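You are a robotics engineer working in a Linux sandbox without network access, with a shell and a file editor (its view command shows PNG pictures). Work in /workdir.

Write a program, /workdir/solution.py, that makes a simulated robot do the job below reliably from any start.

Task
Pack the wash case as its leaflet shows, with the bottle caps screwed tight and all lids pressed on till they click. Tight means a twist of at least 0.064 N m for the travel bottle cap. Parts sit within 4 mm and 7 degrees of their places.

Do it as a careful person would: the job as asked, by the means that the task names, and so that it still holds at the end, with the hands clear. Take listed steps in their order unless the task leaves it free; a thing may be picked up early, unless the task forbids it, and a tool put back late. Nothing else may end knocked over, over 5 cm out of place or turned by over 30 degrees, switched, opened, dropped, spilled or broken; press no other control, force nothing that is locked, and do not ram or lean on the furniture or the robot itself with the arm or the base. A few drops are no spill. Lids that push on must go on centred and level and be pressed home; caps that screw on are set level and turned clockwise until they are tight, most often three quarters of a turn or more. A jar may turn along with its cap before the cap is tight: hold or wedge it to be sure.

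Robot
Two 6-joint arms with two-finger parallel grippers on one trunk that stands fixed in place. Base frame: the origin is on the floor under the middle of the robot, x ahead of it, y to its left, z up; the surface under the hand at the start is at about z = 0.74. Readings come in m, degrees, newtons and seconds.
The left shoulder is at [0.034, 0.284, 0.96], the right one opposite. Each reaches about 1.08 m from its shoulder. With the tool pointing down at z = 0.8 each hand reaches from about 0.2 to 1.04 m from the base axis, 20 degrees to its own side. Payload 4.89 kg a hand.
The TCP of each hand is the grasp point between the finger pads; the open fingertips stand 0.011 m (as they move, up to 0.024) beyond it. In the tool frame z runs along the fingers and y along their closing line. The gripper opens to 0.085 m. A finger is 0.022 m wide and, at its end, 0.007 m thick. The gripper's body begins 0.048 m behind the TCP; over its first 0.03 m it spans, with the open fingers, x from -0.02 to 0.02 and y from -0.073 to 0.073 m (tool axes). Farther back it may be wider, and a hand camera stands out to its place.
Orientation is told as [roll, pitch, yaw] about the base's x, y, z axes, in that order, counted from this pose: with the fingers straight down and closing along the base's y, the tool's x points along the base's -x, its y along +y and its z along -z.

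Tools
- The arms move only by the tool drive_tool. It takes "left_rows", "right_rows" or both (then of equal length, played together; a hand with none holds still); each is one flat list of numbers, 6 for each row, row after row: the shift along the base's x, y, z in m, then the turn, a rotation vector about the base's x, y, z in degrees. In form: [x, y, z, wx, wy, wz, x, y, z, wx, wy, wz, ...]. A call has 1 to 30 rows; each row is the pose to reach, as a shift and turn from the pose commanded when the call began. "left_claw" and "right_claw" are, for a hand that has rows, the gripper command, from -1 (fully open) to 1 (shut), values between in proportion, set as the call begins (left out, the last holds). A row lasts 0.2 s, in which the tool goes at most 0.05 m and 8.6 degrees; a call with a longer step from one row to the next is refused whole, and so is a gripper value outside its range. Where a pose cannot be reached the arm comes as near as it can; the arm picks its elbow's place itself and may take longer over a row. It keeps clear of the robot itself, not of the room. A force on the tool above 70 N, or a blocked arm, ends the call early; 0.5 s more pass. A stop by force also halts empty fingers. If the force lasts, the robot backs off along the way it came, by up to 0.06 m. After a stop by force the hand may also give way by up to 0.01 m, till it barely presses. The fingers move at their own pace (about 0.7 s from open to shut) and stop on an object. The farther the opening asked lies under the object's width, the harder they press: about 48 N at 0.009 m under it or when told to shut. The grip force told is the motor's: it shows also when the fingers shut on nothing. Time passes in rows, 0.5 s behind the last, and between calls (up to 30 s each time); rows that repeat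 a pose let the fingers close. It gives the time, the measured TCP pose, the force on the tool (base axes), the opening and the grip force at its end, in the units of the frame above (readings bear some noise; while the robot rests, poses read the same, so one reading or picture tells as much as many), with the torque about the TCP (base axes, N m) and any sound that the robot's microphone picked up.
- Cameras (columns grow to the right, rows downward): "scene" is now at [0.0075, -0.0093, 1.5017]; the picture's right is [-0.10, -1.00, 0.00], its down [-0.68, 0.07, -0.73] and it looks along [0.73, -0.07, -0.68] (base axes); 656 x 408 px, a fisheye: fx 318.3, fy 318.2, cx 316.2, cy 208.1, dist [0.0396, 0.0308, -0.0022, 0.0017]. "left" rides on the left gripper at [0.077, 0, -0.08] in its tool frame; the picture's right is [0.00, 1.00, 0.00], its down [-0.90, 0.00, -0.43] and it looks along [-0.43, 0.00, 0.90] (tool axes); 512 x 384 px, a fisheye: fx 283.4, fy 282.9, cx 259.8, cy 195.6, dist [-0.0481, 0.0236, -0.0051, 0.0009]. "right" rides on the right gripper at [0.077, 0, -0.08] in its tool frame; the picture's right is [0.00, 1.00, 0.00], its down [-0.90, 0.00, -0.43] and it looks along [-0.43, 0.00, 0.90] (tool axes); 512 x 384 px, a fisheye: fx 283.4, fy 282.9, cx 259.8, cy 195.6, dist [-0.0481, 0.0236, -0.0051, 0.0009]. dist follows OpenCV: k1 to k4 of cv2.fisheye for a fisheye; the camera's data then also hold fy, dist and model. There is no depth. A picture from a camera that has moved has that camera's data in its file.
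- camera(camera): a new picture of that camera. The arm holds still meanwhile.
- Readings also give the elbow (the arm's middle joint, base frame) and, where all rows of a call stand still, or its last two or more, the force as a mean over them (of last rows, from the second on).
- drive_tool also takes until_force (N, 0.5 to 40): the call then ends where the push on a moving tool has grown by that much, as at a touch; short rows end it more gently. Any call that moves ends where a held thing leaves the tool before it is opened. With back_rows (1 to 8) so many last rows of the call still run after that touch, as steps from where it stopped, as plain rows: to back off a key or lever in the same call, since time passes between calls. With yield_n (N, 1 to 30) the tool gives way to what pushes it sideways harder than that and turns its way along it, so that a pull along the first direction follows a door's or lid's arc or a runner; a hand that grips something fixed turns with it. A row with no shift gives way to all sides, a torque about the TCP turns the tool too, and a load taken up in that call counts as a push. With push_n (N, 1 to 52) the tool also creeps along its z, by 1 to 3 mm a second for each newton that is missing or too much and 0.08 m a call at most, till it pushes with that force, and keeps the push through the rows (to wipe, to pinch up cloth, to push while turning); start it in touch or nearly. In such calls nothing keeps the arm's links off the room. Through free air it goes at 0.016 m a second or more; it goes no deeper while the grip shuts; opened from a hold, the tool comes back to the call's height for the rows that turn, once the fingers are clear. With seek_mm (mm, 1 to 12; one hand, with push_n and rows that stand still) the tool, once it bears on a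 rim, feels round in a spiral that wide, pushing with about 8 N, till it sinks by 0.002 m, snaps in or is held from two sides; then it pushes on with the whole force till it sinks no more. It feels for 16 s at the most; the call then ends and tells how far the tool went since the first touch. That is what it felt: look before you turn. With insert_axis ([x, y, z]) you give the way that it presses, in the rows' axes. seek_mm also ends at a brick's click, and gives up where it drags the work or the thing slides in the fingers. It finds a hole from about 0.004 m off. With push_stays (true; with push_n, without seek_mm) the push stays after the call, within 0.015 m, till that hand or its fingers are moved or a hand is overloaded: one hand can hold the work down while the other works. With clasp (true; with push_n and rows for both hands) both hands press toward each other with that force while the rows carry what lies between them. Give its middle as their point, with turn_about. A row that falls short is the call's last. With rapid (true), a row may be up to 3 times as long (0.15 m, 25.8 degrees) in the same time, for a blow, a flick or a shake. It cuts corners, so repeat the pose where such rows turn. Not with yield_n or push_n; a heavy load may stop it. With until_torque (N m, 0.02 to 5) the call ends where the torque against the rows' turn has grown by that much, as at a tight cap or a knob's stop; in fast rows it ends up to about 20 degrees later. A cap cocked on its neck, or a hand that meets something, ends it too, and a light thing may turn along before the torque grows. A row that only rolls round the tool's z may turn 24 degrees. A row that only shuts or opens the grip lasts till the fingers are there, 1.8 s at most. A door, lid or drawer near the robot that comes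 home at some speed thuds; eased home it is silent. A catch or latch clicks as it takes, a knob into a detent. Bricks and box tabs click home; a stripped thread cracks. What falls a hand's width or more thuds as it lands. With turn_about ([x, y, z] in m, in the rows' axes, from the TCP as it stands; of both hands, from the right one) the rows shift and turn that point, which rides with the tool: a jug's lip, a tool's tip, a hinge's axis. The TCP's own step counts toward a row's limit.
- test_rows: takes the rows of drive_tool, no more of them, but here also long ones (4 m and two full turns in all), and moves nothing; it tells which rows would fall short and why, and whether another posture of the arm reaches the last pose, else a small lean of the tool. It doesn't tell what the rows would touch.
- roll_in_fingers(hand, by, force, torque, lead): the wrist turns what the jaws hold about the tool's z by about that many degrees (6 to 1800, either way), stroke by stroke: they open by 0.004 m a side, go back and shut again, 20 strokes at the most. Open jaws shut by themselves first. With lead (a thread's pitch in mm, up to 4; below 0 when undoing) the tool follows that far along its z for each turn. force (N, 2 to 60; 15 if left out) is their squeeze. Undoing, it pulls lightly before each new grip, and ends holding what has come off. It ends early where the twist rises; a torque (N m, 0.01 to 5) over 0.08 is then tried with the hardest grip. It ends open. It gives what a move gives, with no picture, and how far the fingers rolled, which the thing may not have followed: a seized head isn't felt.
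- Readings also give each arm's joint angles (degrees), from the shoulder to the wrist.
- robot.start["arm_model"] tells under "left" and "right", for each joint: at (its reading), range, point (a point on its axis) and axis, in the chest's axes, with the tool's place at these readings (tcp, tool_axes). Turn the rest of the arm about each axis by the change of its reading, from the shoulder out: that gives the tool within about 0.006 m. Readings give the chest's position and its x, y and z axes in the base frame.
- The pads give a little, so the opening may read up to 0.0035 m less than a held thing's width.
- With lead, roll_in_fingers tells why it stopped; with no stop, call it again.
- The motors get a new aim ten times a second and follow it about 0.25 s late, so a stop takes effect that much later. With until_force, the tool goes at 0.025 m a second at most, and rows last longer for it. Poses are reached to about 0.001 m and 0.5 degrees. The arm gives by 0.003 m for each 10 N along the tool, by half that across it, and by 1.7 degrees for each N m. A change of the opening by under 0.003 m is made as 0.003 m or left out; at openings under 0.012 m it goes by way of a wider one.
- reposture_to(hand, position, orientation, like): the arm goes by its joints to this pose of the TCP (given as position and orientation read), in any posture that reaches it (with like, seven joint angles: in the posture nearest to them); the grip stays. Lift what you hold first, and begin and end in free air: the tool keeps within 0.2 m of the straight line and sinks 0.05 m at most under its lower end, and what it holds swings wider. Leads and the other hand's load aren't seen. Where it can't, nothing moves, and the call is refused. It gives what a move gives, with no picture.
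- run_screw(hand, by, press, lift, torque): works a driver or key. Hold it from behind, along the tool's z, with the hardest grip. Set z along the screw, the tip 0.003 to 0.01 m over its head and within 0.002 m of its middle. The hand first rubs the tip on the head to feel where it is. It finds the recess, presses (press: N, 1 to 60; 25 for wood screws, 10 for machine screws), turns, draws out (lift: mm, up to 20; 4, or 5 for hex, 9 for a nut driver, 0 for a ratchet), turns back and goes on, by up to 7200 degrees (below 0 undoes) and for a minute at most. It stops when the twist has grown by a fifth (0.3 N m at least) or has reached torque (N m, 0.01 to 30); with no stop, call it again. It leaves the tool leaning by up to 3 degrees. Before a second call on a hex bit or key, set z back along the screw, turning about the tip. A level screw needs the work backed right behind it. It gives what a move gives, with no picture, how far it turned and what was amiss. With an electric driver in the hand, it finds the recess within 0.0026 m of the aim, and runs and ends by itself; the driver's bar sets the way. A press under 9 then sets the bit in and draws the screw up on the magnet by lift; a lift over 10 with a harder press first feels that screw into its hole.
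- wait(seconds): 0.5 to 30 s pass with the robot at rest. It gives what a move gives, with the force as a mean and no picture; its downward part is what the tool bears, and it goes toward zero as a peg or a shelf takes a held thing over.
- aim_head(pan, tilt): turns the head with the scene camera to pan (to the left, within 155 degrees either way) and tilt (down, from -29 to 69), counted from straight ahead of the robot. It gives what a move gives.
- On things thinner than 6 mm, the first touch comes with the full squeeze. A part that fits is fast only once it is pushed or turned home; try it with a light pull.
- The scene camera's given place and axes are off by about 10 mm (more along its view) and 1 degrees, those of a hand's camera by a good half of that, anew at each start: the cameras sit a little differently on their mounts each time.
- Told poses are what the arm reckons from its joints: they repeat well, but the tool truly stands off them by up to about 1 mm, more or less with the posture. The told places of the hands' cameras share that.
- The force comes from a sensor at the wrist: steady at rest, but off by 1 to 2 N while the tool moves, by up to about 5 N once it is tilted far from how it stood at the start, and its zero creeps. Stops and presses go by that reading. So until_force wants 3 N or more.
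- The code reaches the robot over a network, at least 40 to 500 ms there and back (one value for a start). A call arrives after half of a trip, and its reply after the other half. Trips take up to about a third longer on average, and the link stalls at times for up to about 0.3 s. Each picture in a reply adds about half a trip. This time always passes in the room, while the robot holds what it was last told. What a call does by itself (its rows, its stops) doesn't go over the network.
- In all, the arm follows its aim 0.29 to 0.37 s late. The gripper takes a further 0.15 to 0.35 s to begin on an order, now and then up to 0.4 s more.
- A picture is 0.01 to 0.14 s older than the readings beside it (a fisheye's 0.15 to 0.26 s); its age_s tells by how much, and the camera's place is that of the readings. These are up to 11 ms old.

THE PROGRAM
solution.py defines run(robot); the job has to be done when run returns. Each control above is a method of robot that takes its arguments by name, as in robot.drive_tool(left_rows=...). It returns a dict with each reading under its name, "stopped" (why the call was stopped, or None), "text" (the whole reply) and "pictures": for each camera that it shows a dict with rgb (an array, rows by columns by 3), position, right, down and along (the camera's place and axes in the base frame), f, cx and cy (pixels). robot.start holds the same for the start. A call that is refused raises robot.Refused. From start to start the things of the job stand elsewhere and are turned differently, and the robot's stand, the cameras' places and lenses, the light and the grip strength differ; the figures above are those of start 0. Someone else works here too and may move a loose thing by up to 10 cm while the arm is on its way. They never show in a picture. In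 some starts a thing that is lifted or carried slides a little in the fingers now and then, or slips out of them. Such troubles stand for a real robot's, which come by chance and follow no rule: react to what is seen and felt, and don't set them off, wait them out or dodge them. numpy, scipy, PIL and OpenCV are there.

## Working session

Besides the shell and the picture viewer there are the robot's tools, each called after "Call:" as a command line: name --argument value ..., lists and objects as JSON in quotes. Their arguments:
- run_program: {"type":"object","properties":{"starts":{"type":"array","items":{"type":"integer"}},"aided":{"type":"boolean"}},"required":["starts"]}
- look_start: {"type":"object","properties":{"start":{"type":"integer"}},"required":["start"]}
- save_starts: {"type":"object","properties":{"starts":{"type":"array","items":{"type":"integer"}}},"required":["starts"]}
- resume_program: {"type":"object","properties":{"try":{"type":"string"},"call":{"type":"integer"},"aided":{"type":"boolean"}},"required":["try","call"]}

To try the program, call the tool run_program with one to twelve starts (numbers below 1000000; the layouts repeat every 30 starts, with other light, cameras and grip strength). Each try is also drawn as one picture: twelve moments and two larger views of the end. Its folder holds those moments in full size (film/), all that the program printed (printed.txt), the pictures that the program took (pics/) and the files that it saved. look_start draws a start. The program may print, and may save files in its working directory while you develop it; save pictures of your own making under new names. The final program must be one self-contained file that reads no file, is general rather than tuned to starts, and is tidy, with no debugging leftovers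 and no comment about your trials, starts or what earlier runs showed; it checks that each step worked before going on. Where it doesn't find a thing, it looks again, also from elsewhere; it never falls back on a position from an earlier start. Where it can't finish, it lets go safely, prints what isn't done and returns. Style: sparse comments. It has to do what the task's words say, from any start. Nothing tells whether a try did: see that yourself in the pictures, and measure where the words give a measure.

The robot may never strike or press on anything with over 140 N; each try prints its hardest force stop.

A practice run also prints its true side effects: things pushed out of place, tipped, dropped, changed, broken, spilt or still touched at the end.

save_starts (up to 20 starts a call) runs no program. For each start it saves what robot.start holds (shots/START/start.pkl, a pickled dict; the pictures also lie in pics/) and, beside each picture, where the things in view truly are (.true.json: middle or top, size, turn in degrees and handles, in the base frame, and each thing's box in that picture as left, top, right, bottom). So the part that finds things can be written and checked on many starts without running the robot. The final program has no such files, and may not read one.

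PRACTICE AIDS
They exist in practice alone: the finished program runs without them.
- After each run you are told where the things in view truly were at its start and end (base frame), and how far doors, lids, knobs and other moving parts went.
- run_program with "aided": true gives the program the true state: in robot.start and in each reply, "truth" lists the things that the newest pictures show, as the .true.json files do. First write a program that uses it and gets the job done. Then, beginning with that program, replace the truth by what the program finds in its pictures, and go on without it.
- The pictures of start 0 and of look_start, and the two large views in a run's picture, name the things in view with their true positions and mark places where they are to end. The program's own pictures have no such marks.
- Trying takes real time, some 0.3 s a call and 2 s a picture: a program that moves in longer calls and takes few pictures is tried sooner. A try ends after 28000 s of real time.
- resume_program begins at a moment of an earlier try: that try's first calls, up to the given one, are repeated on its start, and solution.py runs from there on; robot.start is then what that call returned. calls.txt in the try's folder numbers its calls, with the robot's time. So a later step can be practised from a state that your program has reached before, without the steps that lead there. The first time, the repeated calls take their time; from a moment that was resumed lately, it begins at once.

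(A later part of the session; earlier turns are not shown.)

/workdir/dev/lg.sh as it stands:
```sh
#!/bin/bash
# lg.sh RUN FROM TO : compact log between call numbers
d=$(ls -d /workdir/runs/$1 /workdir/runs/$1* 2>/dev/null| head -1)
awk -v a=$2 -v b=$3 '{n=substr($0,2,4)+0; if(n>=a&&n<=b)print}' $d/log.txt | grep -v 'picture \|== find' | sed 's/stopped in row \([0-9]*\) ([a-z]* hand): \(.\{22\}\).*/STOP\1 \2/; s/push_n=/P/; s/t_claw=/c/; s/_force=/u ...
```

```bash
cd /workdir/dev; ./lg.sh 035_start12 255 410 'errs' | cut -c1-190
```

```text
255 fit conditioner bottle's cap give2 20/270=0.07 move [-1.63 -1.57 -0.66] [0. 0. 0.06]
255 RECOGNISE conditioner bottle's cap True [0.65 0.06 0.75] views 4 lean 91 err [-0.36 -0.38 0.39] parent False truth [0.651, 0.061, 0.755] 90
255 fit wash case give6 149/155=0.93 move [-0.38 0.28 0.] [0. 0. 0.07]
255 fit toothbrush tube give6 15/15=0.75 move [-0.3 0.21 0.] [0. 0. 0.]
255 == stage conditioner bottle's cap
255 == pick conditioner bottle's cap right Hold(width=30, tips=6, yaw=0.0, aside=0.0, cost=0.0) lean 60 rest 0 cost 11.7
256 r n24 d[-29.56 39.31 2.32] w[8.26 0. -145.13] c-0.0353 -> p [633.3 66. 895.3] o [5.7 -31.1 -33.9] F [0.5 -0.5 -0.6] T [0.09, 0.02, -0.04] g44.5/0 
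257 fit wash case give6 152/156=0.94 move [-0.76 -0.07 0.] [0. 0. -0.]
258 r n1 d[-0.1 -0.01 0.] w[-0.04 0.08 1.03] -> p [633.3 66. 895.4] o [5.7 -31.1 -32.9] F [0.3 -0.3 -0.4] T [0.07, 0.0, -0.05] g44.5/0 
259 r n20 d[0.04 -0. -85.7] w[-0.04 0.08 -0.02] uf7 -> p [633.3 66. 808.9] o [5.7 -31.1 -32.9] F [0.5 0. -0.9] T [0.01, -0.01, -0.06] g44.5/0 
260 fit wash case give6 97/110=0.84 move [-0.9 1.07 0.] [0. 0. -0.]
261 r n1 d[0.12 0.27 0.] w[-0.04 0.08 -0.62] -> p [633.4 66. 808.9] o [5.3 -30.7 -33.2] F [0.8 -0.3 -0.6] T [0.06, 0.05, -0.05] g44.5/0 
262 r n10 d[1.65 2.81 -38.94] w[-0.02 -0.08 -0.05] uf7 -> p [635.1 68.7 770.4] o [5.3 -30.7 -33.2] F [0.8 0. -0.5] T [0.01, 0.07, -0.07] g44.5/0 
263 fit wash case give6 58/92=0.60 move [-0.58 7.34 0.] [0. 0. 0.86]
264 r n5 d[0. 0. 0.] w[0. 0. 0.] c0.482 -> p [635.1 68.7 770.5] o [5.3 -30.7 -33.7] F [0.8 0. -0.4] T [0.01, 0.07, -0.08] g30.1/31 
265 == set_down right 
266 r n30 d[33.17 71.62 36.23] w[-71.6 64.82 127.36] -> p [668.2 140.1 807.] o [0.4 41.7 120.9] F [1.4 -1.5 -1.7] T [0.04, 0.03, -0.11] g30.1/31 
267 r n10 d[-9. 23.36 -26.39] w[-11.29 -14.78 39.18] -> p [659.1 163.8 780.4] o [-1.4 60.1 159.] F [-0.2 -0.2 -1.8] T [-0.03, -0.23, -0.05] g30.1/31 
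268 fit wash case give6 173/190=0.89 move [-0.25 -6.6 -0.] [0. 0. -0.7]
268 fit day cream pot's lid give6 16/16=0.76 move [-1.39 -1.03 0.] [0. 0. 0.]
269 r n13 d[0.06 0.02 -18.09] w[-0.11 0. -0.04] uf5 -> p [659. 163.7 767.3] o [-1.3 60. 159.] F [0. 0.1 -0.6] T [0.0, -0.1, -0.08] g30.1/32 STOP13 the force on the tool 
270 r n5 d[0. 0. 0.] w[0. 0. 0.] c-0.0353 -> p [659.1 163.6 767.4] o [-1.4 60. 159.] F [0.1 0. -0.9] T [0.0, -0.11, -0.07] g44.2/0 
271 r n9 d[0. 0. 121.61] w[0. 0. 0.] -> p [659. 163.5 829.3] o [-1.4 60. 159.] F [0. 0.3 -1.8] T [-0.06, -0.23, -0.12] g44.2/0 right hand out of reach, approached as far as the arm can: row 
271 PRINT the conditioner bottle's cap is to be gripped anew; trying again
272 r n3 d[0. 0. 59.61] w[0. 0. 0.] -> p [659. 163.5 829.2] o [-1.4 60. 159.] F [-0.1 0.2 -1.9] T [-0.05, -0.25, -0.1] g44.2/0 right hand out of reach, approached as far as the arm can: row 
273 r n30 d[-213.08 -386.49 158.01] w[55.82 8.3 -115.89] -> p [659.1 163.5 829.2] o [-1.4 60. 159.] F [-0.1 0.2 -2.1] T [-0.05, -0.27, -0.1] g44.2/0 right hand out of reach, approached as fa
274 r n9 d[-25.92 -47.01 42.79] w[4.5 -12.94 -35.58] -> p [659. 163.7 829.8] o [-1.4 60. 158.5] F [0. 0.2 -2.2] T [-0.07, -0.26, -0.11] g44.2/0 right hand out of reach, approached as far as 
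275 l n21 d[258.75 -77.17 -136.74] w[-23.01 -20.08 -96.11] -> p [419.9 269.9 1030.3] o [-0.2 0. 0.2] F [-0.2 -0.3 0.] T [0.04, -0.04, 0.0] g38.7/0 left hand out of reach, approached as far a
277 l n15 d[221.98 -97.87 -136.98] w[-5.2 -26.68 -22.8] -> p [419.9 269.9 1030.2] o [-0.2 0. 0.2] F [-0.2 0. 0.4] T [0.0, -0.04, -0.01] g38.7/0 left hand out of reach, approached as far as t
279 l n15 d[281.28 -123.15 -139.39] w[0.2 -0.04 -23.28] -> p [419.9 269.9 1030.3] o [-0.2 0. 0.2] F [-0.1 -0.1 0.2] T [0.01, -0.03, 0.0] g38.7/0 left hand out of reach, approached as far as 
281 l n18 d[232.51 -138.83 -136.98] w[12.45 -25. 50.78] -> p [419.9 269.9 1030.2] o [-0.2 0. 0.2] F [-0.2 -0.3 0.] T [0.04, -0.05, 0.0] g38.7/0 left hand out of reach, approached as far as t
282 RECOGNISE conditioner bottle's cap False [0.67 0.16 0.75] views 4 truth [0.674, 0.158, 0.75] 0
283 l n25 d[303.16 -19.23 -61.3] w[-27.6 -16.9 -115.68] -> p [419.9 269.9 1030.2] o [-0.2 0. 0.2] F [0.2 -0.3 0.] T [0.04, 0.01, 0.0] g38.7/0 left hand out of reach, approached as far as the
285 l n13 d[157.74 -70.5 -61.3] w[-5.2 -26.68 -22.8] -> p [419.9 269.9 1030.3] o [-0.2 0. 0.2] F [0. -0.1 -0.2] T [0.01, -0.02, 0.0] g38.7/0 left hand out of reach, approached as far as the 
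287 l n14 d[259.54 -113.88 -37.76] w[0.2 -0.04 -23.28] -> p [419.9 269.9 1030.2] o [-0.2 0. 0.2] F [0. 0. 0.2] T [-0.01, -0.01, 0.0] g38.7/0 left hand out of reach, approached as far as the 
289 l n17 d[189.44 -193.8 -61.3] w[12.45 -25. 50.78] -> p [419.9 269.9 1030.3] o [-0.2 0. 0.2] F [0.1 -0.1 0.1] T [0.01, -0.01, 0.0] g38.7/0 left hand out of reach, approached as far as the 
291 l n6 d[0.1 0.1 -0.3] w[0.2 0. -0.2] -> p [419.9 269.9 1030.3] o [-0.2 0. 0.2] F [-0.6 -0.3 0.] T [0.04, -0.1, 0.01] g38.7/0 
292 r n3 d[0. 0. 59.11] w[-0. -0. -0.] -> p [659. 163.7 830.2] o [-1.4 60. 158.5] F [0. 0.3 -2.4] T [-0.08, -0.3, -0.11] g44.2/0 right hand out of reach, approached as far as the arm can: ro
293 r n30 d[14.65 -300.84 61.22] w[68.85 -1.65 -128.85] -> p [659. 163.7 830.2] o [-1.4 60. 158.5] F [0. 0.1 -2.5] T [-0.08, -0.3, -0.1] g44.2/0 right hand out of reach, approached as far as
294 r n18 d[9.97 -204.76 1.23] w[-16.13 -33.12 -85.26] -> p [662.2 103. 829.5] o [-9.3 64.2 137.2] F [0.2 -0.3 -1.9] T [-0.09, -0.22, -0.05] g44.2/0 right hand out of reach, approached as fa
296 r n3 d[0. 0. 59.96] w[0. 0. -0.] -> p [662.3 102. 835.6] o [-9.2 64.2 137.2] F [-0.3 -0.7 -2.7] T [-0.12, -0.34, 0.01] g44.2/0 right hand out of reach, approached as far as the arm can: 
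297 r n30 d[-1.71 -416.58 56.71] w[73.14 6.15 -87.14] -> p [662.4 102.4 837.5] o [-9.2 64.2 137.3] F [-0.2 -0.3 -2.8] T [-0.14, -0.35, -0.03] g44.2/0 right hand out of reach, approached as f
298 r n11 d[-0.26 -62.61 0.33] w[12.76 -23.32 -36.64] -> p [662.4 102.4 837.4] o [-9.2 64.2 137.3] F [-0.1 -0.2 -2.4] T [-0.12, -0.3, -0.06] g44.2/0 right hand out of reach, approached as fa
300 r n3 d[0. 0. 52.04] w[0. 0. -0.] -> p [662.4 102.4 837.4] o [-9.2 64.2 137.3] F [-0.2 -0.3 -2.3] T [-0.11, -0.3, -0.03] g44.2/0 right hand out of reach, approached as far as the arm can:
301 r n30 d[57.94 -442.26 55.06] w[63.56 -1.71 -106.41] -> p [662.4 102.4 837.4] o [-9.2 64.2 137.3] F [-0.1 -0.5 -2.6] T [-0.12, -0.31, -0.02] g44.2/0 right hand out of reach, approached as
302 r n7 d[4.29 -32.75 -2.41] w[4.26 -9.92 -22.12] -> p [662.4 102.4 837.4] o [-9.2 64.2 137.3] F [0. -0.3 -2.4] T [-0.11, -0.29, -0.04] g44.2/0 right hand out of reach, approached as far as
304 r n3 d[0. 0. 52.04] w[-0. -0. 0.] -> p [662.4 102.4 837.4] o [-9.2 64.2 137.3] F [-0.2 -0.3 -2.6] T [-0.12, -0.32, -0.04] g44.2/0 right hand out of reach, approached as far as the arm ca
305 r n30 d[26. -511.23 55.24] w[86.83 39.17 -48.1] -> p [662.4 102.4 837.4] o [-9.2 64.2 137.3] F [-0.2 -0.1 -2.5] T [-0.14, -0.31, -0.07] g44.2/0 right hand out of reach, approached as far
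306 r n3 d[-0. -0. -0.] w[-0. 0. -0.] -> p [662.4 102.4 837.4] o [-9.2 64.2 137.3] F [-0.1 -0.3 -2.5] T [-0.12, -0.31, -0.03] g44.2/0 
307 fit conditioner bottle's cap give2 39/360=0.11 move [-4.29 1.75 -2.67] [0. 0. -0.02]
307 RECOGNISE conditioner bottle's cap False [0.69 -0.37 0.75] views 4 truth [0.818, 0.026, 0.828] 0
308 r n3 d[0. 0. 52.04] w[0. 0. 0.] -> p [662.4 102.4 837.4] o [-9.2 64.2 137.3] F [-0.2 -0.2 -2.4] T [-0.12, -0.3, -0.04] g44.2/0 right hand out of reach, approached as far as the arm can: 
309 r n30 d[1.64 -298.38 55.] w[75.56 -23. -125.18] -> p [662.4 102.4 837.4] o [-9.2 64.2 137.3] F [-0.1 -0.3 -2.3] T [-0.1, -0.28, -0.05] g44.2/0 right hand out of reach, approached as far 
310 r n15 d[0.64 -115.92 0.38] w[-15.22 -27.53 -64.51] -> p [662.4 102.4 837.4] o [-9.2 64.2 137.3] F [-0.1 -0.2 -2.4] T [-0.11, -0.29, -0.06] g44.2/0 right hand out of reach, approached as 
312 r n3 d[0. 0. 52.04] w[-0. -0. 0.] -> p [662.4 102.4 837.4] o [-9.2 64.2 137.3] F [-0.1 -0.2 -2.4] T [-0.12, -0.3, -0.05] g44.2/0 right hand out of reach, approached as far as the arm can
313 r n30 d[-17.07 -401.26 54.87] w[81.56 2.39 -90.45] -> p [662.4 102.4 837.4] o [-9.2 64.2 137.3] F [-0.2 -0.3 -2.6] T [-0.13, -0.33, -0.04] g44.2/0 right hand out of reach, approached as 
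314 r n9 d[-2.11 -49.47 0.51] w[8.99 -17.91 -27.35] -> p [662.4 102.4 837.4] o [-9.2 64.2 137.3] F [0.1 -0.5 -2.8] T [-0.13, -0.33, -0.04] g44.2/0 right hand out of reach, approached as far 
316 r n3 d[0. 0. 52.04] w[0. 0. 0.] -> p [662.4 102.4 837.4] o [-9.2 64.2 137.3] F [0. -0.2 -2.7] T [-0.14, -0.32, -0.06] g44.2/0 right hand out of reach, approached as far as the arm can: r
317 r n30 d[38.91 -384.59 55.18] w[69. -4.85 -109.76] -> p [662.4 102.4 837.4] o [-9.2 64.2 137.3] F [-0.1 -0.3 -2.5] T [-0.12, -0.31, -0.04] g44.2/0 right hand out of reach, approached as f
318 r n6 d[5.9 -58.29 1.4] w[2.57 -6.36 -13.8] -> p [662.4 102.4 837.4] o [-9.2 64.2 137.3] F [0. -0.2 -2.8] T [-0.15, -0.33, -0.06] g44.2/0 right hand out of reach, approached as far as the
320 r n3 d[0. 0. 52.04] w[0. 0. -0.] -> p [662.4 102.4 837.4] o [-9.2 64.2 137.3] F [-0.1 -0.3 -2.5] T [-0.12, -0.31, -0.04] g44.2/0 right hand out of reach, approached as far as the arm can
321 r n30 d[10.47 -480.9 55.38] w[85.48 41.22 -45.88] -> p [662.4 102.4 837.4] o [-9.2 64.2 137.3] F [0.2 -0.2 -2.4] T [-0.13, -0.28, -0.07] g44.2/0 right hand out of reach, approached as fa
322 r n2 d[-0. -0. -0.] w[0. -0. -0.] -> p [662.4 102.4 837.4] o [-9.2 64.2 137.3] F [-0.2 -0.2 -2.3] T [-0.11, -0.29, -0.05] g44.2/0 
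323 fit conditioner bottle's cap give2 48/360=0.13 move [-4.29 1.9 -2.73] [0. 0. 0.]
323 fit conditioner bottle's cap give15 69/128=0.52 move [-0.72 15.77 6.62] [24.62 -16.26 31.28]
323 RECOGNISE conditioner bottle's cap False [0.68 -0.34 0.76] views 4 truth [0.818, 0.026, 0.828] 0
324 r n3 d[0. 0. 52.04] w[0. -0. 0.] -> p [662.4 102.4 837.4] o [-9.2 64.2 137.3] F [0. -0.1 -2.4] T [-0.12, -0.29, -0.06] g44.2/0 right hand out of reach, approached as far as the arm can: 
325 r n30 d[35.74 -355.35 55.54] w[69.91 -17.41 -122.12] -> p [662.4 102.4 837.4] o [-9.2 64.2 137.3] F [-0.1 -0.2 -2.4] T [-0.12, -0.29, -0.05] g44.2/0 right hand out of reach, approached a
326 r n17 d[11.8 -117.35 -0.3] w[-17.6 -32.35 -75.44] -> p [662.4 102.4 837.4] o [-9.2 64.2 137.3] F [-0.2 -0.3 -2.5] T [-0.12, -0.32, -0.04] g44.2/0 right hand out of reach, approached as f
328 r n3 d[0. 0. 52.04] w[-0. 0. -0.] -> p [662.4 102.4 837.4] o [-9.2 64.2 137.3] F [-0.4 -0.4 -2.5] T [-0.11, -0.32, -0.01] g44.2/0 right hand out of reach, approached as far as the arm ca
329 r n30 d[18.3 -409.73 54.83] w[75.8 3.73 -90.2] -> p [662.4 102.4 837.4] o [-9.2 64.2 137.3] F [0. -0.2 -2.4] T [-0.12, -0.28, -0.07] g44.2/0 right hand out of reach, approached as far as
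330 r n11 d[4.34 -97.15 0.41] w[10.64 -22.57 -35.22] -> p [662.4 102.4 837.4] o [-9.2 64.2 137.3] F [-0.2 -0.2 -2.3] T [-0.12, -0.29, -0.05] g44.2/0 right hand out of reach, approached as fa
332 r n3 d[0. 0. 52.04] w[0. 0. -0.] -> p [662.4 102.4 837.4] o [-9.2 64.2 137.3] F [0. -0.3 -2.3] T [-0.11, -0.28, -0.05] g44.2/0 right hand out of reach, approached as far as the arm can: 
333 r n30 d[81.05 -470.29 55.02] w[64.28 -3.23 -108.72] -> p [662.4 102.4 837.4] o [-9.2 64.2 137.3] F [-0.1 0. -2.4] T [-0.13, -0.3, -0.08] g44.2/0 right hand out of reach, approached as fa
334 r n7 d[6.03 -34.98 -2.37] w[3.71 -9.9 -22.08] -> p [662.4 102.4 837.4] o [-9.2 64.2 137.3] F [-0.1 -0.1 -2.2] T [-0.11, -0.28, -0.07] g44.2/0 right hand out of reach, approached as far a
336 r n3 d[0. 0. 52.04] w[-0. -0. -0.] -> p [662.4 102.4 837.4] o [-9.2 64.2 137.3] F [-0.1 -0.4 -2.5] T [-0.12, -0.31, -0.03] g44.2/0 right hand out of reach, approached as far as the arm c
337 r n30 d[49.21 -539.78 55.24] w[88.02 37.28 -50.1] -> p [662.4 102.4 837.4] o [-9.2 64.2 137.3] F [-0.1 -0.4 -2.5] T [-0.12, -0.31, -0.02] g44.2/0 right hand out of reach, approached as f
338 r n3 d[-0. -0. -0.] w[-0. 0. -0.] -> p [662.4 102.4 837.4] o [-9.2 64.2 137.3] F [-0.1 -0.3 -2.4] T [-0.11, -0.3, -0.05] g44.2/0 
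339 fit conditioner bottle's cap give2 47/360=0.13 move [-4.57 1.6 -2.76] [0. 0. -0.01]
339 RECOGNISE conditioner bottle's cap False [0.72 -0.4 0.75] views 4 truth [0.818, 0.026, 0.828] 0
340 r n3 d[0. 0. 52.04] w[-0. -0. 0.] -> p [662.4 102.4 837.4] o [-9.2 64.2 137.3] F [-0.3 -0.1 -2.5] T [-0.14, -0.31, -0.04] g44.2/0 right hand out of reach, approached as far as the arm ca
341 r n30 d[-228.36 -350.83 171.98] w[68.48 -7.36 -113.73] -> p [662.4 102.4 837.4] o [-9.2 64.2 137.3] F [-0.1 -0.1 -2.4] T [-0.13, -0.29, -0.07] g44.2/0 right hand out of reach, approached
342 r n6 d[-14.04 -21.57 20.62] w[2.23 -7.56 -16.68] -> p [662.4 102.4 837.4] o [-9.2 64.2 137.3] F [-0.1 -0.4 -2.8] T [-0.13, -0.33, -0.03] g44.2/0 right hand out of reach, approached as fa
343 l n13 d[211.86 44.79 -71.44] w[3.16 -26.87 12.81] -> p [631.5 315.1 958.4] o [0.1 -27.1 13.2] F [-1.2 0.9 0.1] T [-0.17, -0.21, -0.09] g38.7/0 
345 l n11 d[108. 22.86 23.72] w[-1.51 27.12 -19.66] -> p [739.6 337.5 982.] o [-0.1 0. -6.9] F [-0.7 -0.6 -0.7] T [0.09, -0.11, 0.0] g38.7/0 
347 l n18 d[-45.02 -96.22 -23.55] w[14.79 -24.94 73.53] -> p [695.1 241.7 959.4] o [0.1 -27.1 68.] F [-1.4 0.4 -0.1] T [-0.07, -0.21, -0.11] g38.7/0 
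349 l n26 d[-15.61 -49.4 -65.56] w[-0.03 0.05 -166.2] -> p [680.1 192.6 894.6] o [0. -26.8 -98.3] F [3.2 2.7 2.2] T [0.04, 0.15, -0.16] g38.7/0 
351 l n15 d[-37.76 -21.23 -1.28] w[-0.19 -0.11 75.18] -> p [654.1 178.6 894.1] o [-0.7 -27.9 -31.4] F [12. 11.9 3.2] T [-0.74, -0.09, -0.48] g40.3/0 left hand out of reach, approached as far
353 l n10 d[47.53 -32.54 -3.5] w[13.4 24.51 8.29] -> p [697.4 143.4 888.7] o [0.6 0.6 -22.5] F [-0.9 -0.3 -0.2] T [0.04, -0.15, -0.02] g38.7/0 
355 l n18 d[-44.56 -13. 4.62] w[6.89 -28.79 72.71] -> p [655.8 133.8 894.9] o [-0.7 -17.6 30.6] F [8.4 13. 4.7] T [-0.99, 0.51, -0.52] g38.7/0 left hand out of reach, approached as far as th
356 fit conditioner bottle's cap give2 14/90=0.15 move [0.22 -4.02 1.53] [0. 0. 0.06]
356 RECOGNISE conditioner bottle's cap True [0.67 0.16 0.75] views 4 lean 0 err [-0.12 -0.05 0.25] parent False truth [0.674, 0.158, 0.75] 0
356 fit wash case give6 94/101=0.89 move [0.25 -1.02 0.] [0. 0. -0.22]
356 fit conditioner bottle's cap give6 46/90=0.48 move [-0.23 -0.18 0.] [0. 0. 0.]
356 fit day cream pot's lid give6 25/90=0.26 move [-9.69 -5.41 0.] [0. 0. 0.]
357 l n28 d[163.5 -157.33 -4.82] w[21.17 14.68 -165.23] c-0.0353 -> p [715.8 44.4 897.4] o [8.7 -11.3 -40.4] F [0. -0.1 -0.6] T [-0.03, -0.05, -0.03] g44.2/0 STOP15 the force on the tool 
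357 PRINT the left hand was stopped on its way; trying again
358 l n19 d[103.5 -67.93 -7.32] w[12.48 10.13 -96.5] c-0.0353 -> p [817.3 -23.7 890.8] o [-2.2 -0.4 -138.3] F [-0.5 0.1 -0.2] T [-0.03, -0.08, -0.04] g44.2/0 
359 fit wash case give6 172/173=0.97 move [-0.21 -0.65 0.] [0. 0. -0.3]
359 fit conditioner bottle give0.7 50/56=0.82 move [0. -1.95 0.] [0. 0. 0.]
359 == pick conditioner bottle's cap left Hold(width=30, tips=6, yaw=0.0, aside=0.0, cost=0.0) lean 0 rest 0 cost 0.0
360 l n19 d[-143.77 182.08 -0.72] w[0.78 -2.51 110.58] c-0.0353 -> p [677.8 157.1 890.9] o [0.2 0. -27.6] F [16.1 -5.4 -1.6] T [0.2, 0.15, -0.14] g46.1/8 
361 fit wash case give6 24/48=0.45 move [0.53 -0.15 0.] [0. 0. 0.06]
361 fit conditioner bottle's cap give6 14/90=0.15 move [-3.05 7.81 0.] [0. 0. 0.]
361 fit day cream pot's lid give6 0/90=0.00 move [0. 0. 0.] [0. 0. 0.]
361 fit soap dish give6 15/90=0.16 move [-2.14 -1. 0.] [0. 0. 5.8]
361 PRINT the conditioner bottle's cap has moved; trying again
362 l n10 d[7.27 -3.64 72.34] w[-0.18 0.09 4.51] -> p [681.3 154.5 962.5] o [-0.2 0.3 -23.2] F [0.4 0. -0.4] T [-0.01, 0.06, -0.03] g44.2/0 
363 fit wash case give6 44/99=0.42 move [2.38 -1.5 0.] [0. 0. 1.54]
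364 l n11 d[64.83 182.45 -9.51] w[0.12 -0.34 16.3] -> p [746. 337.5 953.3] o [0. -0.4 -6.9] F [-0.4 -0.5 -0.1] T [0.06, -0.08, -0.02] g44.2/0 
366 l n16 d[-89.51 -362.77 4.91] w[0.05 0.11 -29.86] -> p [655.9 -25.6 957.8] o [0.2 0.1 -36.8] F [0.2 0. 0.] T [0.0, 0.03, -0.02] g44.2/0 
367 fit wash case give6 139/145=0.93 move [0.46 0.38 0.] [0. 0. 0.11]
367 fit conditioner bottle's cap give6 31/90=0.33 move [-3.62 -5.69 0.] [0. 0. 0.]
368 l n15 d[162.58 -0.67 -67.85] w[-0.06 -0.04 79.89] c-0.0353 -> p [818.8 -26.8 889.9] o [0.2 -0.2 43.1] F [-0.8 -0.5 0.2] T [0.05, -0.12, -0.01] g44.2/0 
369 fit wash case give6 168/171=0.95 move [0.16 -0.21 0.] [0. 0. 0.1]
369 fit conditioner bottle give0.7 51/56=0.84 move [0.34 0.17 0.] [0. 0. -0.]
369 == pick conditioner bottle's cap left Hold(width=30, tips=6, yaw=0.0, aside=0.0, cost=0.0) lean 0 rest 0 cost 0.0
370 l n15 d[-145.09 184.4 0.05] w[-0.08 0.03 -43.06] c-0.0353 -> p [674.6 155.7 893.6] o [-0.1 -0.2 -0.1] F [3.7 -8.3 5.3] T [-0.01, -0.02, -0.13] g48.0/3 
371 fit wash case give6 117/140=0.81 move [0.43 0.16 0.] [0. 0. -0.04]
371 fit conditioner bottle's cap give6 4/90=0.04 move [2.1 4.49 0.] [0. 0. 0.]
371 fit toothbrush tube give6 24/90=0.25 move [-0.7 -0.68 0.] [0. 0. 0.]
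371 fit night cream pot give6 0/90=0.00 move [0. 0. 0.] [0. 0. 0.]
371 fit day cream pot's lid give6 19/90=0.20 move [-1.22 -4.58 0.] [0. 0. 0.]
371 fit night cream pot's lid give6 0/90=0.00 move [-0. 0. 0.] [0. 0. 0.]
371 fit soap dish give6 46/90=0.48 move [0.48 -0.78 0.] [0. 0. -0.45]
371 PRINT the conditioner bottle's cap has moved; trying again
372 l n9 d[10.76 -2.68 69.64] w[0.14 0.18 -23.02] -> p [684.5 155.6 960.3] o [0.1 0.2 -23.2] F [0. 0. -0.8] T [-0.01, 0.0, -0.03] g44.5/0 
373 fit wash case give6 41/101=0.39 move [3.73 -1.32 0.] [0. 0. 2.49]
373 fit soap dish give6 34/90=0.36 move [-0.24 3.54 0.] [0. 0. 2.86]
374 l n11 d[61.63 181.35 -7.31] w[-0.15 -0.17 16.3] -> p [745.9 336.8 952.4] o [-0.1 0. -6.7] F [-0.1 -0.2 -0.4] T [0.01, -0.05, -0.01] g44.5/0 
376 l n19 d[73.45 -363.2 -62.73] w[0.02 -0.02 -69.95] c-0.0353 -> p [820.1 -26.7 889.8] o [0. 0.2 -76.8] F [-0.4 -0.2 -0.1] T [0.03, -0.07, -0.03] g44.5/0 
377 fit wash case give6 140/142=0.95 move [0.1 0.2 0.] [0. 0. -0.11]
377 fit conditioner bottle give0.7 49/56=0.80 move [-0.3 -0.64 0.] [0. 0. 0.]
377 == pick conditioner bottle's cap left Hold(width=30, tips=6, yaw=0.0, aside=0.0, cost=0.0) lean 0 rest 0 cost 0.0
378 l n17 d[-146.11 184.39 0.08] w[-0.04 -0.05 76.84] c-0.0353 -> p [686.5 153.4 892.5] o [-2.3 -3.8 -1.6] F [45.9 -16.5 -8.4] T [-1.08, -1.37, -1.13] g42.2/0 
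379 fit wash case give6 111/142=0.76 move [0.01 -0.37 0.] [0. 0. 0.07]
379 fit conditioner bottle's cap give6 4/90=0.04 move [1.43 1.7 0.] [0. 0. 0.]
379 fit toothbrush tube give6 23/90=0.24 move [-0.43 -0.74 0.] [0. 0. 0.]
379 fit night cream pot give6 17/90=0.18 move [-0.23 3.45 0.] [0. 0. 0.]
379 fit night cream pot's lid give6 17/90=0.18 move [-9.48 -3.79 0.] [0. 0. 0.]
379 PRINT the conditioner bottle's cap has moved; trying again
380 l n10 d[-1.39 -0.35 70.74] w[3.08 3.24 -21.44] -> p [674. 158.6 959.4] o [2.7 4. -20.7] F [7.5 2.7 -4.8] T [0.13, 0.03, 0.13] g43.5/0 
381 fit wash case give6 44/97=0.43 move [0.41 -0.52 0.] [0. 0. 0.4]
381 fit soap dish give6 37/90=0.39 move [-0.04 2.22 0.] [0. 0. -0.17]
382 l n11 d[72.13 178.35 -6.41] w[-3.58 -3.25 13.88] -> p [744.8 335.9 953.9] o [-0.4 -0.4 -7.3] F [-0.3 -1.3 0.4] T [0.2, -0.06, -0.02] g44.5/0 
384 l n21 d[74.47 -362.7 -63.82] w[-0.09 0.68 120.41] c-0.0353 -> p [818.9 -27. 890.9] o [0. -0.1 113.] F [0.1 -0.2 0.9] T [0.02, 0.02, -0.02] g44.5/0 
385 fit wash case give6 153/153=0.97 move [-0.16 -0.07 0.] [0. 0. 0.12]
385 fit conditioner bottle give0.7 54/56=0.89 move [0. 0.94 0.] [0. 0. 0.]
385 == pick conditioner bottle's cap left Hold(width=30, tips=6, yaw=0.0, aside=0.0, cost=0.0) lean 0 rest 0 cost 0.0
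386 l n19 d[-146.8 186.19 -0.25] w[-0.03 0.02 -113.03] c-0.0353 -> p [673.6 156.8 893.6] o [0. -0.3 -0.4] F [5.8 -10.8 6.5] T [0.08, 0.08, -0.18] g48.0/1 
387 fit wash case give6 115/137=0.81 move [0.22 0.48 0.] [0. 0. -0.12]
387 fit conditioner bottle's cap give6 8/90=0.08 move [7.53 -3.53 0.] [0. 0. 0.]
387 fit toothbrush tube give6 24/90=0.25 move [-0.11 0.38 0.] [0. 0. 0.]
387 fit night cream pot give6 0/90=0.00 move [-0. 0. 0.] [0. 0. 0.]
387 fit day cream pot's lid give6 0/90=0.00 move [0. -0. 0.] [0. 0. 0.]
387 fit night cream pot's lid give6 9/90=0.09 move [-3.04 -5.85 0.] [0. 0. 0.]
387 fit soap dish give6 45/90=0.47 move [0.78 2.34 0.] [0. 0. -0.33]
387 PRINT the conditioner bottle's cap has moved; trying again
388 l n9 d[10.3 -2.38 69.64] w[0.06 0.3 -22.66] -> p [682.4 156.9 959.9] o [0.2 0.4 -22.5] F [0.1 -0.1 -0.1] T [0.02, -0.01, -0.03] g44.5/0 
389 fit wash case give6 46/101=0.43 move [-0.21 0.08 0.] [0. 0. -0.19]
389 fit soap dish give6 37/90=0.39 move [0.05 2.75 0.] [0. 0. 0.76]
390 l n10 d[63.73 180.05 -6.91] w[-0.3 -0.34 15.6] -> p [746.3 337. 953.] o [-0.1 0. -6.9] F [0.3 -0.5 0.1] T [0.08, 0.02, -0.04] g44.5/0 
392 l n19 d[72.99 -362.83 -62.91] w[0.03 0.01 60.13] c-0.0353 -> p [819.4 -25.8 890.1] o [0.1 0. 53.2] F [-0.5 -0.7 0.1] T [0.11, -0.06, -0.03] g44.5/0 
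393 fit wash case give6 178/181=0.96 move [0.27 0.06 0.] [0. 0. -0.]
393 fit conditioner bottle give0.7 55/56=0.90 move [0.25 -0.14 0.] [0. 0. -0.]
393 == pick conditioner bottle's cap left Hold(width=30, tips=6, yaw=0.0, aside=0.0, cost=0.0) lean 0 rest 0 cost 0.0
394 l n12 d[-145.17 183.44 -0.01] w[-0.01 -0.03 16.83] c-0.0353 -> p [677.4 155.1 896.1] o [0.1 0.1 70.2] F [16. -12.7 9.3] T [0.35, 0.39, 0.18] g45.4/0 
395 fit wash case give6 77/82=0.89 move [0.24 -0.17 0.] [0. 0. -0.1]
395 fit toothbrush tube give6 19/90=0.20 move [0.35 0.45 0.] [0. 0. 0.]
395 fit night cream pot give6 0/60=0.00 move [0. 0. 0.] [0. 0. 0.]
395 fit night cream pot's lid give6 32/90=0.34 move [-0.26 0.05 0.] [0. 0. 0.]
396 l n1 d[-3.29 2.89 0.] w[0.06 -0.13 -0.15] -> p [675.4 157. 896.6] o [0.1 0.1 70.3] F [17.3 -16.3 9.4] T [0.34, 0.3, 0.22] g45.1/0 
397 l n23 d[-1.29 0.99 -102.02] w[0.06 -0.13 -0.25] uf7 -> p [675.4 157.1 894.1] o [0.3 0.3 70.4] F [2.6 -1.6 2.6] T [0.08, -0.07, -0.01] g46.7/0 STOP3 the force on the tool 
397 PRINT the fingers met something beside the conditioner bottle's cap; trying again
398 l n17 d[10.25 -4.03 69.14] w[-0.17 -0.44 -93.5] -> p [685.4 153.1 962.4] o [-0.2 0. -23.2] F [-0.4 0. -0.3] T [0.0, -0.06, -0.04] g44.5/0 
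399 fit wash case give6 87/102=0.81 move [-0.14 0.05 0.] [0. 0. -0.]
399 fit night cream pot's lid give6 8/90=0.08 move [-1.52 -6.22 0.] [0. 0. 0.]
399 fit soap dish give6 27/90=0.28 move [0.42 1.85 0.] [0. 0. -0.37]
400 l n11 d[60.56 183.87 -10.] w[0.06 -0.02 16.23] -> p [746.1 337. 952.4] o [0.1 -0.1 -6.9] F [-0.6 -0.2 0.5] T [0.01, -0.1, -0.03] g44.5/0 
402 l n24 d[73.56 -362.91 -62.73] w[-0.05 -0.01 120.13] c-0.0353 -> p [819.6 -25.6 889.3] o [0.2 -0.2 112.8] F [-0.1 0.2 0.1] T [-0.02, -0.01, -0.02] g44.5/0 
403 fit wash case give6 154/155=0.96 move [-0.34 0.13 0.] [0. 0. -0.04]
403 fit conditioner bottle give0.7 55/56=0.90 move [-0.22 0.1 0.] [0. 0. 0.]
403 == pick conditioner bottle's cap left Hold(width=30, tips=6, yaw=0.0, aside=0.0, cost=0.0) lean 0 rest 0 cost 0.0
404 l n13 d[-147.08 185.13 0.23] w[-0.06 -0.06 -43.05] c-0.0353 -> p [697. 127.4 903.6] o [0.7 -1.9 74.8] F [7.1 -12.6 3.6] T [0.5, 0.34, -0.33] g46.4/5 STOP12 the force on the tool 
404 PRINT the left hand was stopped on its way; trying again
405 l n10 d[122.1 -153.14 -13.52] w[-2.02 -0.15 -1.62] c-0.0353 -> p [677.7 105.2 953.4] o [-2.1 -0.9 75.5] F [-16. -6.4 13.4] T [-0.11, 0.01, 0.06] g46.7/8 STOP4 the force on the tool 
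405 PRINT the left hand was stopped on its way; trying again
406 l n12 d[141.4 -130.94 -63.32] w[-0.3 2.27 -2.29] c-0.0353 -> p [683.2 103.3 951.4] o [-2. -0.9 75.2] F [-0.7 -6.6 0.7] T [0.16, 0.09, 0.08] g45.1/1 STOP4 the arm was blocked (h
406 PRINT the left hand was stopped on its way; trying again
407 l n11 d[135.9 -129.04 -61.32] w[-0.32 2.17 -1.99] c-0.0353 -> p [687.1 95.1 948.5] o [-1.6 -0.5 74.8] F [-8.7 0.5 3.5] T [-0.06, -0.09, 0.05] g46.4/5 STOP5 the force on the tool 
407 PRINT the left hand was stopped on its way; trying again
408 l n11 d[132. -120.84 -58.42] w[-0.04 1.68 -1.6] c-0.0353 -> p [721.9 74.2 956.3] o [-3.1 -0.5 75.3] F [-9. -0.4 7.5] T [0.12, -0.39, -0.02] g44.8/1 STOP5 the force on the tool 
408 PRINT Stopped: the left hand was stopped on its way.
408 == finish
409 l n18 d[-301.9 195.8 73.7] w[2.31 2.46 -75.27] -> p [665. 110.6 959.4] o [0.1 -0.1 61.4] F [-0.5 -1.9 0.8] T [0.25, -0.09, -0.01] g46.4/0 STOP6 the force on the tool 
409 PRINT the left hand was stopped on its way
409 PRINT Not done: conditioner bottle's cap, toothbrush tube, day cream pot, night cream pot, day cream pot's lid, night cream pot's lid, soap dish, soap, soap dish lid, wash case lid.
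409 VERDICT BAD conditioner bottle's cap:[-1.3 52.1 -0.3] toothbrush tube:[-91.3 370.4 -41.] day cream pot:[116.1 282.8 -24.9] night cream pot:[-154.9 247.9 -24.9] caps [540, 540]
```

```bash
cd /workdir/runs/035_start12; ls | head -30; grep -a '^\[ 27[1-5]\|^\[ 29[2-7]' log.txt | grep -v picture | cut -c1-900; sed -n 268,276p calls.txt | cut -c1-400; grep -c 'out of reach' ../0[23]*/log.txt | grep -v ':0'
```

```text
calls.txt
end_truth.pkl
film
film.png
log.txt
pics
printed.txt
solution.py
state135.pkl
state187.pkl
state26.pkl
state48.pkl
state70.pkl
state92.pkl
v
[ 271  719.8]   r n9 d[  0.     0.   121.61] w[0. 0. 0.]  -> p [659.  163.5 829.3] o [ -1.4  60.  159. ] F [ 0.   0.3 -1.8] T [-0.06, -0.23, -0.12] g44.2/0  right hand out of reach, approached as far as the arm can: row 4 (row 4: the arm would meet the other arm; short by 0.008 m and 0.0 degrees)
[ 271  721.6] PRINT the conditioner bottle's cap is to be gripped anew; trying again
[ 271  721.6] == find wash case conditioner bottle's cap
[ 271  721.6] == find_fallen conditioner bottle's cap
[ 272  721.6]   r n3 d[ 0.    0.   59.61] w[0. 0. 0.]  -> p [659.  163.5 829.2] o [ -1.4  60.  159. ] F [-0.1  0.2 -1.9] T [-0.05, -0.25, -0.1] g44.2/0  right hand out of reach, approached as far as the arm can: row 1 (row 1: the arm would meet the other arm; short by 0.02 m and 0.0 degrees)
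[ 273  723.0]   r n30 d[-213.08 -386.49  158.01] w[  55.82    8.3  -115.89]  -> p [659.1 163.5 829.2] o [ -1.4  60.  159. ] F [-0.1  0.2 -2.1] T [-0.05, -0.27, -0.1] g44.2/0  right hand out of reach, approached as far as the arm can: row 1 (row 1: the arm would meet the other arm; short by 0.015 m and 0.0 degrees)
[ 274  724.6]   r n9 d[-25.92 -47.01  42.79] w[  4.5  -12.94 -35.58]  -> p [659.  163.7 829.8] o [ -1.4  60.  158.5] F [ 0.   0.2 -2.2] T [-0.07, -0.26, -0.11] g44.2/0  right hand out of reach, approached as far as the arm can: row 1 (row 1: the arm would meet the other arm; short by 0.011 m and 6.0 degrees)
[ 275  725.9]   l n21 d[ 258.75  -77.17 -136.74] w[-23.01 -20.08 -96.11]  -> p [ 419.9  269.9 1030.3] o [-0.2  0.   0.2] F [-0.2 -0.3  0. ] T [0.04, -0.04, 0.0] g38.7/0  left hand out of reach, approached as far as the arm can: row 3 (row 3: the arm would meet the other arm; short by 0.036 m and 4.0 degrees)
[ 292  750.1]   r n3 d[ 0.    0.   59.11] w[-0. -0. -0.]  -> p [659.  163.7 830.2] o [ -1.4  60.  158.5] F [ 0.   0.3 -2.4] T [-0.08, -0.3, -0.11] g44.2/0  right hand out of reach, approached as far as the arm can: row 1 (row 1: the arm would meet the other arm; short by 0.02 m and 0.0 degrees)
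[ 293  751.4]   r n30 d[  14.65 -300.84   61.22] w[  68.85   -1.65 -128.85]  -> p [659.  163.7 830.2] o [ -1.4  60.  158.5] F [ 0.   0.1 -2.5] T [-0.08, -0.3, -0.1] g44.2/0  right hand out of reach, approached as far as the arm can: row 1 (row 1: the arm would meet the other arm; short by 0.015 m and 0.0 degrees)
[ 294  753.0]   r n18 d[   9.97 -204.76    1.23] w[-16.13 -33.12 -85.26]  -> p [662.2 103.  829.5] o [ -9.3  64.2 137.2] F [ 0.2 -0.3 -1.9] T [-0.09, -0.22, -0.05] g44.2/0  right hand out of reach, approached as far as the arm can: row 3 (row 3: the arm would meet the robot's body; short by 0.008 m and 3.0 degrees)
[ 296  754.7]   r n3 d[ 0.    0.   59.96] w[ 0.  0. -0.]  -> p [662.3 102.  835.6] o [ -9.2  64.2 137.2] F [-0.3 -0.7 -2.7] T [-0.12, -0.34, 0.01] g44.2/0  right hand out of reach, approached as far as the arm can: row 1 (row 1: the arm would meet the robot's body; short by 0.014 m and 0.0 degrees)
[ 297  756.7]   r n30 d[  -1.71 -416.58   56.71] w[ 73.14   6.15 -87.14]  -> p [662.4 102.4 837.5] o [ -9.2  64.2 137.3] F [-0.2 -0.3 -2.8] T [-0.14, -0.35, -0.03] g44.2/0  right hand out of reach, approached as far as the arm can: row 1 (row 1: the arm would meet the robot's body; short by 0.012 m and 0.0 degrees)
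268 713.0 s camera
269 717.3 s drive_tool
270 719.8 s drive_tool
271 721.6 s drive_tool
272 723.0 s drive_tool
273 724.6 s drive_tool
274 725.9 s drive_tool
275 727.7 s drive_tool
276 728.3 s camera
../029_start3/log.txt:1
../031_start24/log.txt:16
../031_start25/log.txt:29
../035_start12/log.txt:50
```

```bash
cd /workdir/dev; cat kin.py | head -120; cat reach.py | head -60
```

```text
import numpy as np
from scipy.spatial.transform import Rotation as Rot
UP=np.array([0.,0,1])
def unit(v): return v/np.maximum(np.linalg.norm(v,axis=-1,keepdims=True),1e-12)
def dot(a,b): return (a*b).sum(-1)
def ik(side,p,z):
    base=np.array([.06,.42*side,.96])
    w=p-.2422*z;v=w-base
    az=np.arctan2(v[...,1],v[...,0])+side*np.arcsin(np.minimum(.134/np.hypot(v[...,0],v[...,1]),1))
    d=np.stack([np.cos(az),np.sin(az),0*az],-1);n=np.cross(UP,d)
    a5=unit(np.cross(z,n))
    u=v-.1*a5;r,h=dot(u,d),u[...,2];L=np.hypot(r,h)
    elbow=np.arccos(np.clip((L*L-.425**2-.392**2)/(2*.425*.392),-1,1))
    q2=np.arctan2(r,h)-np.arctan2(.392*np.sin(elbow),.425+.392*np.cos(elbow))
    return dict(az=az,q2=q2,elbow=elbow,L=L,a5=a5,q4=q2+elbow+np.arctan2(a5[...,2],dot(a5,d)),q5=np.arccos(-side*dot(z,n)))
def psi(k,R):
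    x,z=R[...,0],R[...,2]
    return np.arctan2(dot(np.cross(-k['a5'],x),-z),dot(-k['a5'],x))
if __name__=='__main__':
    import pickle
    np.set_printoptions(precision=1,suppress=True)
    R0=np.diag([-1.,1,-1]);ori=lambda o:Rot.from_euler('xyz',o,degrees=True).as_matrix()@R0
    T=[(1,[0.7798, 0.0297, 0.9809],[0.1, -44.9, -0.1],[23.9, 37.3, 0.0, 85.7, 165.3, 106.6, 17.4])]
    for s in (0,1,24):
        d=pickle.load(open(f'../shots/{s}/start.pkl','rb'))
        for h,side in(('left',1),('right',-1)):T.append((side,d[h+'_position'],d[h+'_orientation'],d[h+'_joint angles']))
    for side,p,o,q in T:
        R=ori(o);k=ik(side,np.array(p),R[:,2])
        print(np.degrees([-side*k['az'],k['q2'],0,k['elbow'],k['q4'],k['q5'],side*psi(k,R)]),q)
    print({s:pickle.load(open(f'../shots/{s}/start.pkl','rb'))['chest position'] for s in range(0,30,4)})
import json,glob,numpy as np
def things(s):
    T=[]
    for f in glob.glob(f'/workdir/shots/{s}/pics/*.true.json'):
        for t in json.load(open(f))['things']:
            if not any(u['name']==t['name'] and u['centre']==t['centre'] for u in T):T.append(t)
    return T
if __name__=='__main__':
  for s in range(30):
    T=things(s);c=[t for t in T if t['name']=='wash case'][0];a=np.radians(c['yaw'])
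    S=np.array([(-74.2,32.3),(-22.1,32.3),(30.1,32.3),(79.4,32.4),(-74.2,-31.1),(-19.1,-31.1),(54.1,-31.1),(0,0)])/1e3
    P=S@np.array([[np.cos(a),np.sin(a)],[-np.sin(a),np.cos(a)]])+c['centre'][:2]
    r=lambda P,k:np.hypot(P[...,0]-.06,P[...,1]-.42*k)*1e3
    far=[(t['name'][:9],int(r(np.array(t['centre']),1)),int(r(np.array(t['centre']),-1))) for t in T if min(r(np.array(t['centre']),1),r(np.array(t['centre']),-1))>905]
    lf=[(t['centre'],t['yaw']) for t in T if 'leaf' in t['name']]
    print(s,len(T),int(c['yaw']),'L',r(P,1).astype(int),'R',r(P,-1).astype(int),far,lf)
```

```bash
cd /workdir/runs; for r in 029_start3 031_start24 031_start25; do echo "-- $r"; grep -a 'out of reach' $r/log.txt | head -4 | sed 's/F \[.*\]  *g/g/' | cut -c1-330; done; grep -a -h 'out of reach' */log.txt | sed 's/.*(row [0-9]*: //; s/; short.*//' | sort | uniq -c; ls /workdir/runs | tr '\n' ' '
```

```text
-- 029_start3
[ 386  783.3]   l n30 d[-66.56  70.43 112.5 ] w[  17.14  -18.71 -145.1 ]  -> p [859.8 -89.5 901.3] o [ -0.1  11.  115.9] g25.5/42  left hand out of reach, approached as far as the arm can: row 3 (row 3: joint 3 at its end (1 is at the shoulder); short by 0.007 m and 0.0 degrees)
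-- 031_start24
[ 337  839.6]   r n21 d[177.35  71.71 -19.46] w[ 27.12 -42.21 -57.7 ]  -> p [1125.4 -379.7  946.9] o [ 12.6 -72.4  14.3] g34.7/0  right hand out of reach, approached as far as the arm can: row 14 (row 14: joint 3 at its end (1 is at the shoulder); short by 0.011 m and 2.0 degrees)
[ 339  844.3]   r n30 d[-521.89  186.14  125.09] w[ 11.77  49.02 -81.91]  -> p [1124.4 -377.   947.2] o [ 11.6 -72.9  16.3] g34.7/0  right hand out of reach, approached as far as the arm can: row 1 (row 1: joint 3 at its end (1 is at the shoulder); short by 0.001 m and 5.0 degrees)
[ 341  846.2]   r n25 d[-574.22   67.83  124.79] w[-18.91  42.4  -12.48]  -> p [1123.5 -375.1  946.7] o [ 11.9 -72.7  16.9] g34.7/0  right hand out of reach, approached as far as the arm can: row 1 (row 1: joint 3 at its end (1 is at the shoulder); short by 0.001 m and 5.0 degrees)
[ 343  848.2]   r n25 d[-465.38   90.33  148.93] w[-28.47  67.46 -11.13]  -> p [1121.7 -374.4  945.6] o [ 12.1 -72.3  18. ] g34.7/0  right hand out of reach, approached as far as the arm can: row 1 (row 1: joint 3 at its end (1 is at the shoulder); short by 0.001 m and 5.0 degrees)
-- 031_start25
[ 909 2177.4]   r n30 d[-14.83  -7.06   1.95] w[  30.44 -103.21  106.02] t_claw=-1 -> p [ 743.3 -160.1  905.9] o [-36.5  32.  174.6] g85.1/0  right hand out of reach, approached as far as the arm can: row 21 (row 21: joint 6 at its end (1 is at the shoulder); short by 0.001 m and 6.0 degrees)
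[ 910 2192.3]   r n21 d[ 0. -0. -0.] w[ -0.    -0.   168.27] t_claw=-1 -> p [ 743.1 -159.1  906.1] o [-36.5  32.  174.5] g85.1/0  right hand out of reach, approached as far as the arm can: row 1 (row 1: joint 6 at its end (1 is at the shoulder); short by 0.001 m and 8.0 degrees)
[ 911 2193.4]   r n22 d[ 0. -0. -0.] w[ 0.   -0.   97.58] t_claw=-1 -> p [ 743.2 -157.9  906.3] o [-36.6  32.5 175. ] g85.1/0  right hand out of reach, approached as far as the arm can: row 1 (row 1: joint 6 at its end (1 is at the shoulder); short by 0.001 m and 8.0 degrees)
[ 913 2194.6]   r n8 d[ 0.03 -3.23  0.  ] w[  5.55 -17.99   2.14]  -> p [ 743.  -157.   906.1] o [-37.2  32.4 174.7] g85.1/0  right hand out of reach, approached as far as the arm can: row 1 (row 1: joint 6 at its end (1 is at the shoulder); short by 0.001 m and 6.0 degrees)
     17 joint 3 at its end (1 is at the shoulder)
     25 joint 6 at its end (1 is at the shoulder)
     16 the arm would meet the other arm
     38 the arm would meet the robot's body
002_start1 004_start0 005_start0 006_start0 007_start0 008_start0 009_start0 010_start0 011_start0 012_start0 013_start0 014_start0 015_start0 016_start0 016_start1 016_start10 016_start14 016_start2 016_start3 016_start4 016_start5 016_start6 016_start7 016_start8 016_start9 017_start0 018_start0 019_start0 020_start1 020_start2 020_start3 020_start4 020_start6 020_start7 020_start8 020_start9 022_start3 023_start3 024_start3 025_start3 026_start10 026_start11 026_start12 026_start13 026_start14 026_start15 026_start16 026_start17 026_start18 026_start5 027_start19 028_start19 029_start11 029_start14 029_start15 029_start17 029_start20 029_start21 029_start22 029_start23 029_start3 029_start5 030_start3 031_start20 031_start24 031_start25 031_start26 031_start27 031_start28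 031_start29 031_start5 032_start41 032_start50 033_start20 033_start22 033_start24 033_start25 033_start26 033_start27 033_start28 033_start29 033_start3 033_start5 034_start0 034_start1 034_start2 034_start4 034_start6 034_start7 034_start8 034_start9 035_start10 035_start12 035_start13 035_start16 035_start18 035_start4 035_start7 035_start9 
```

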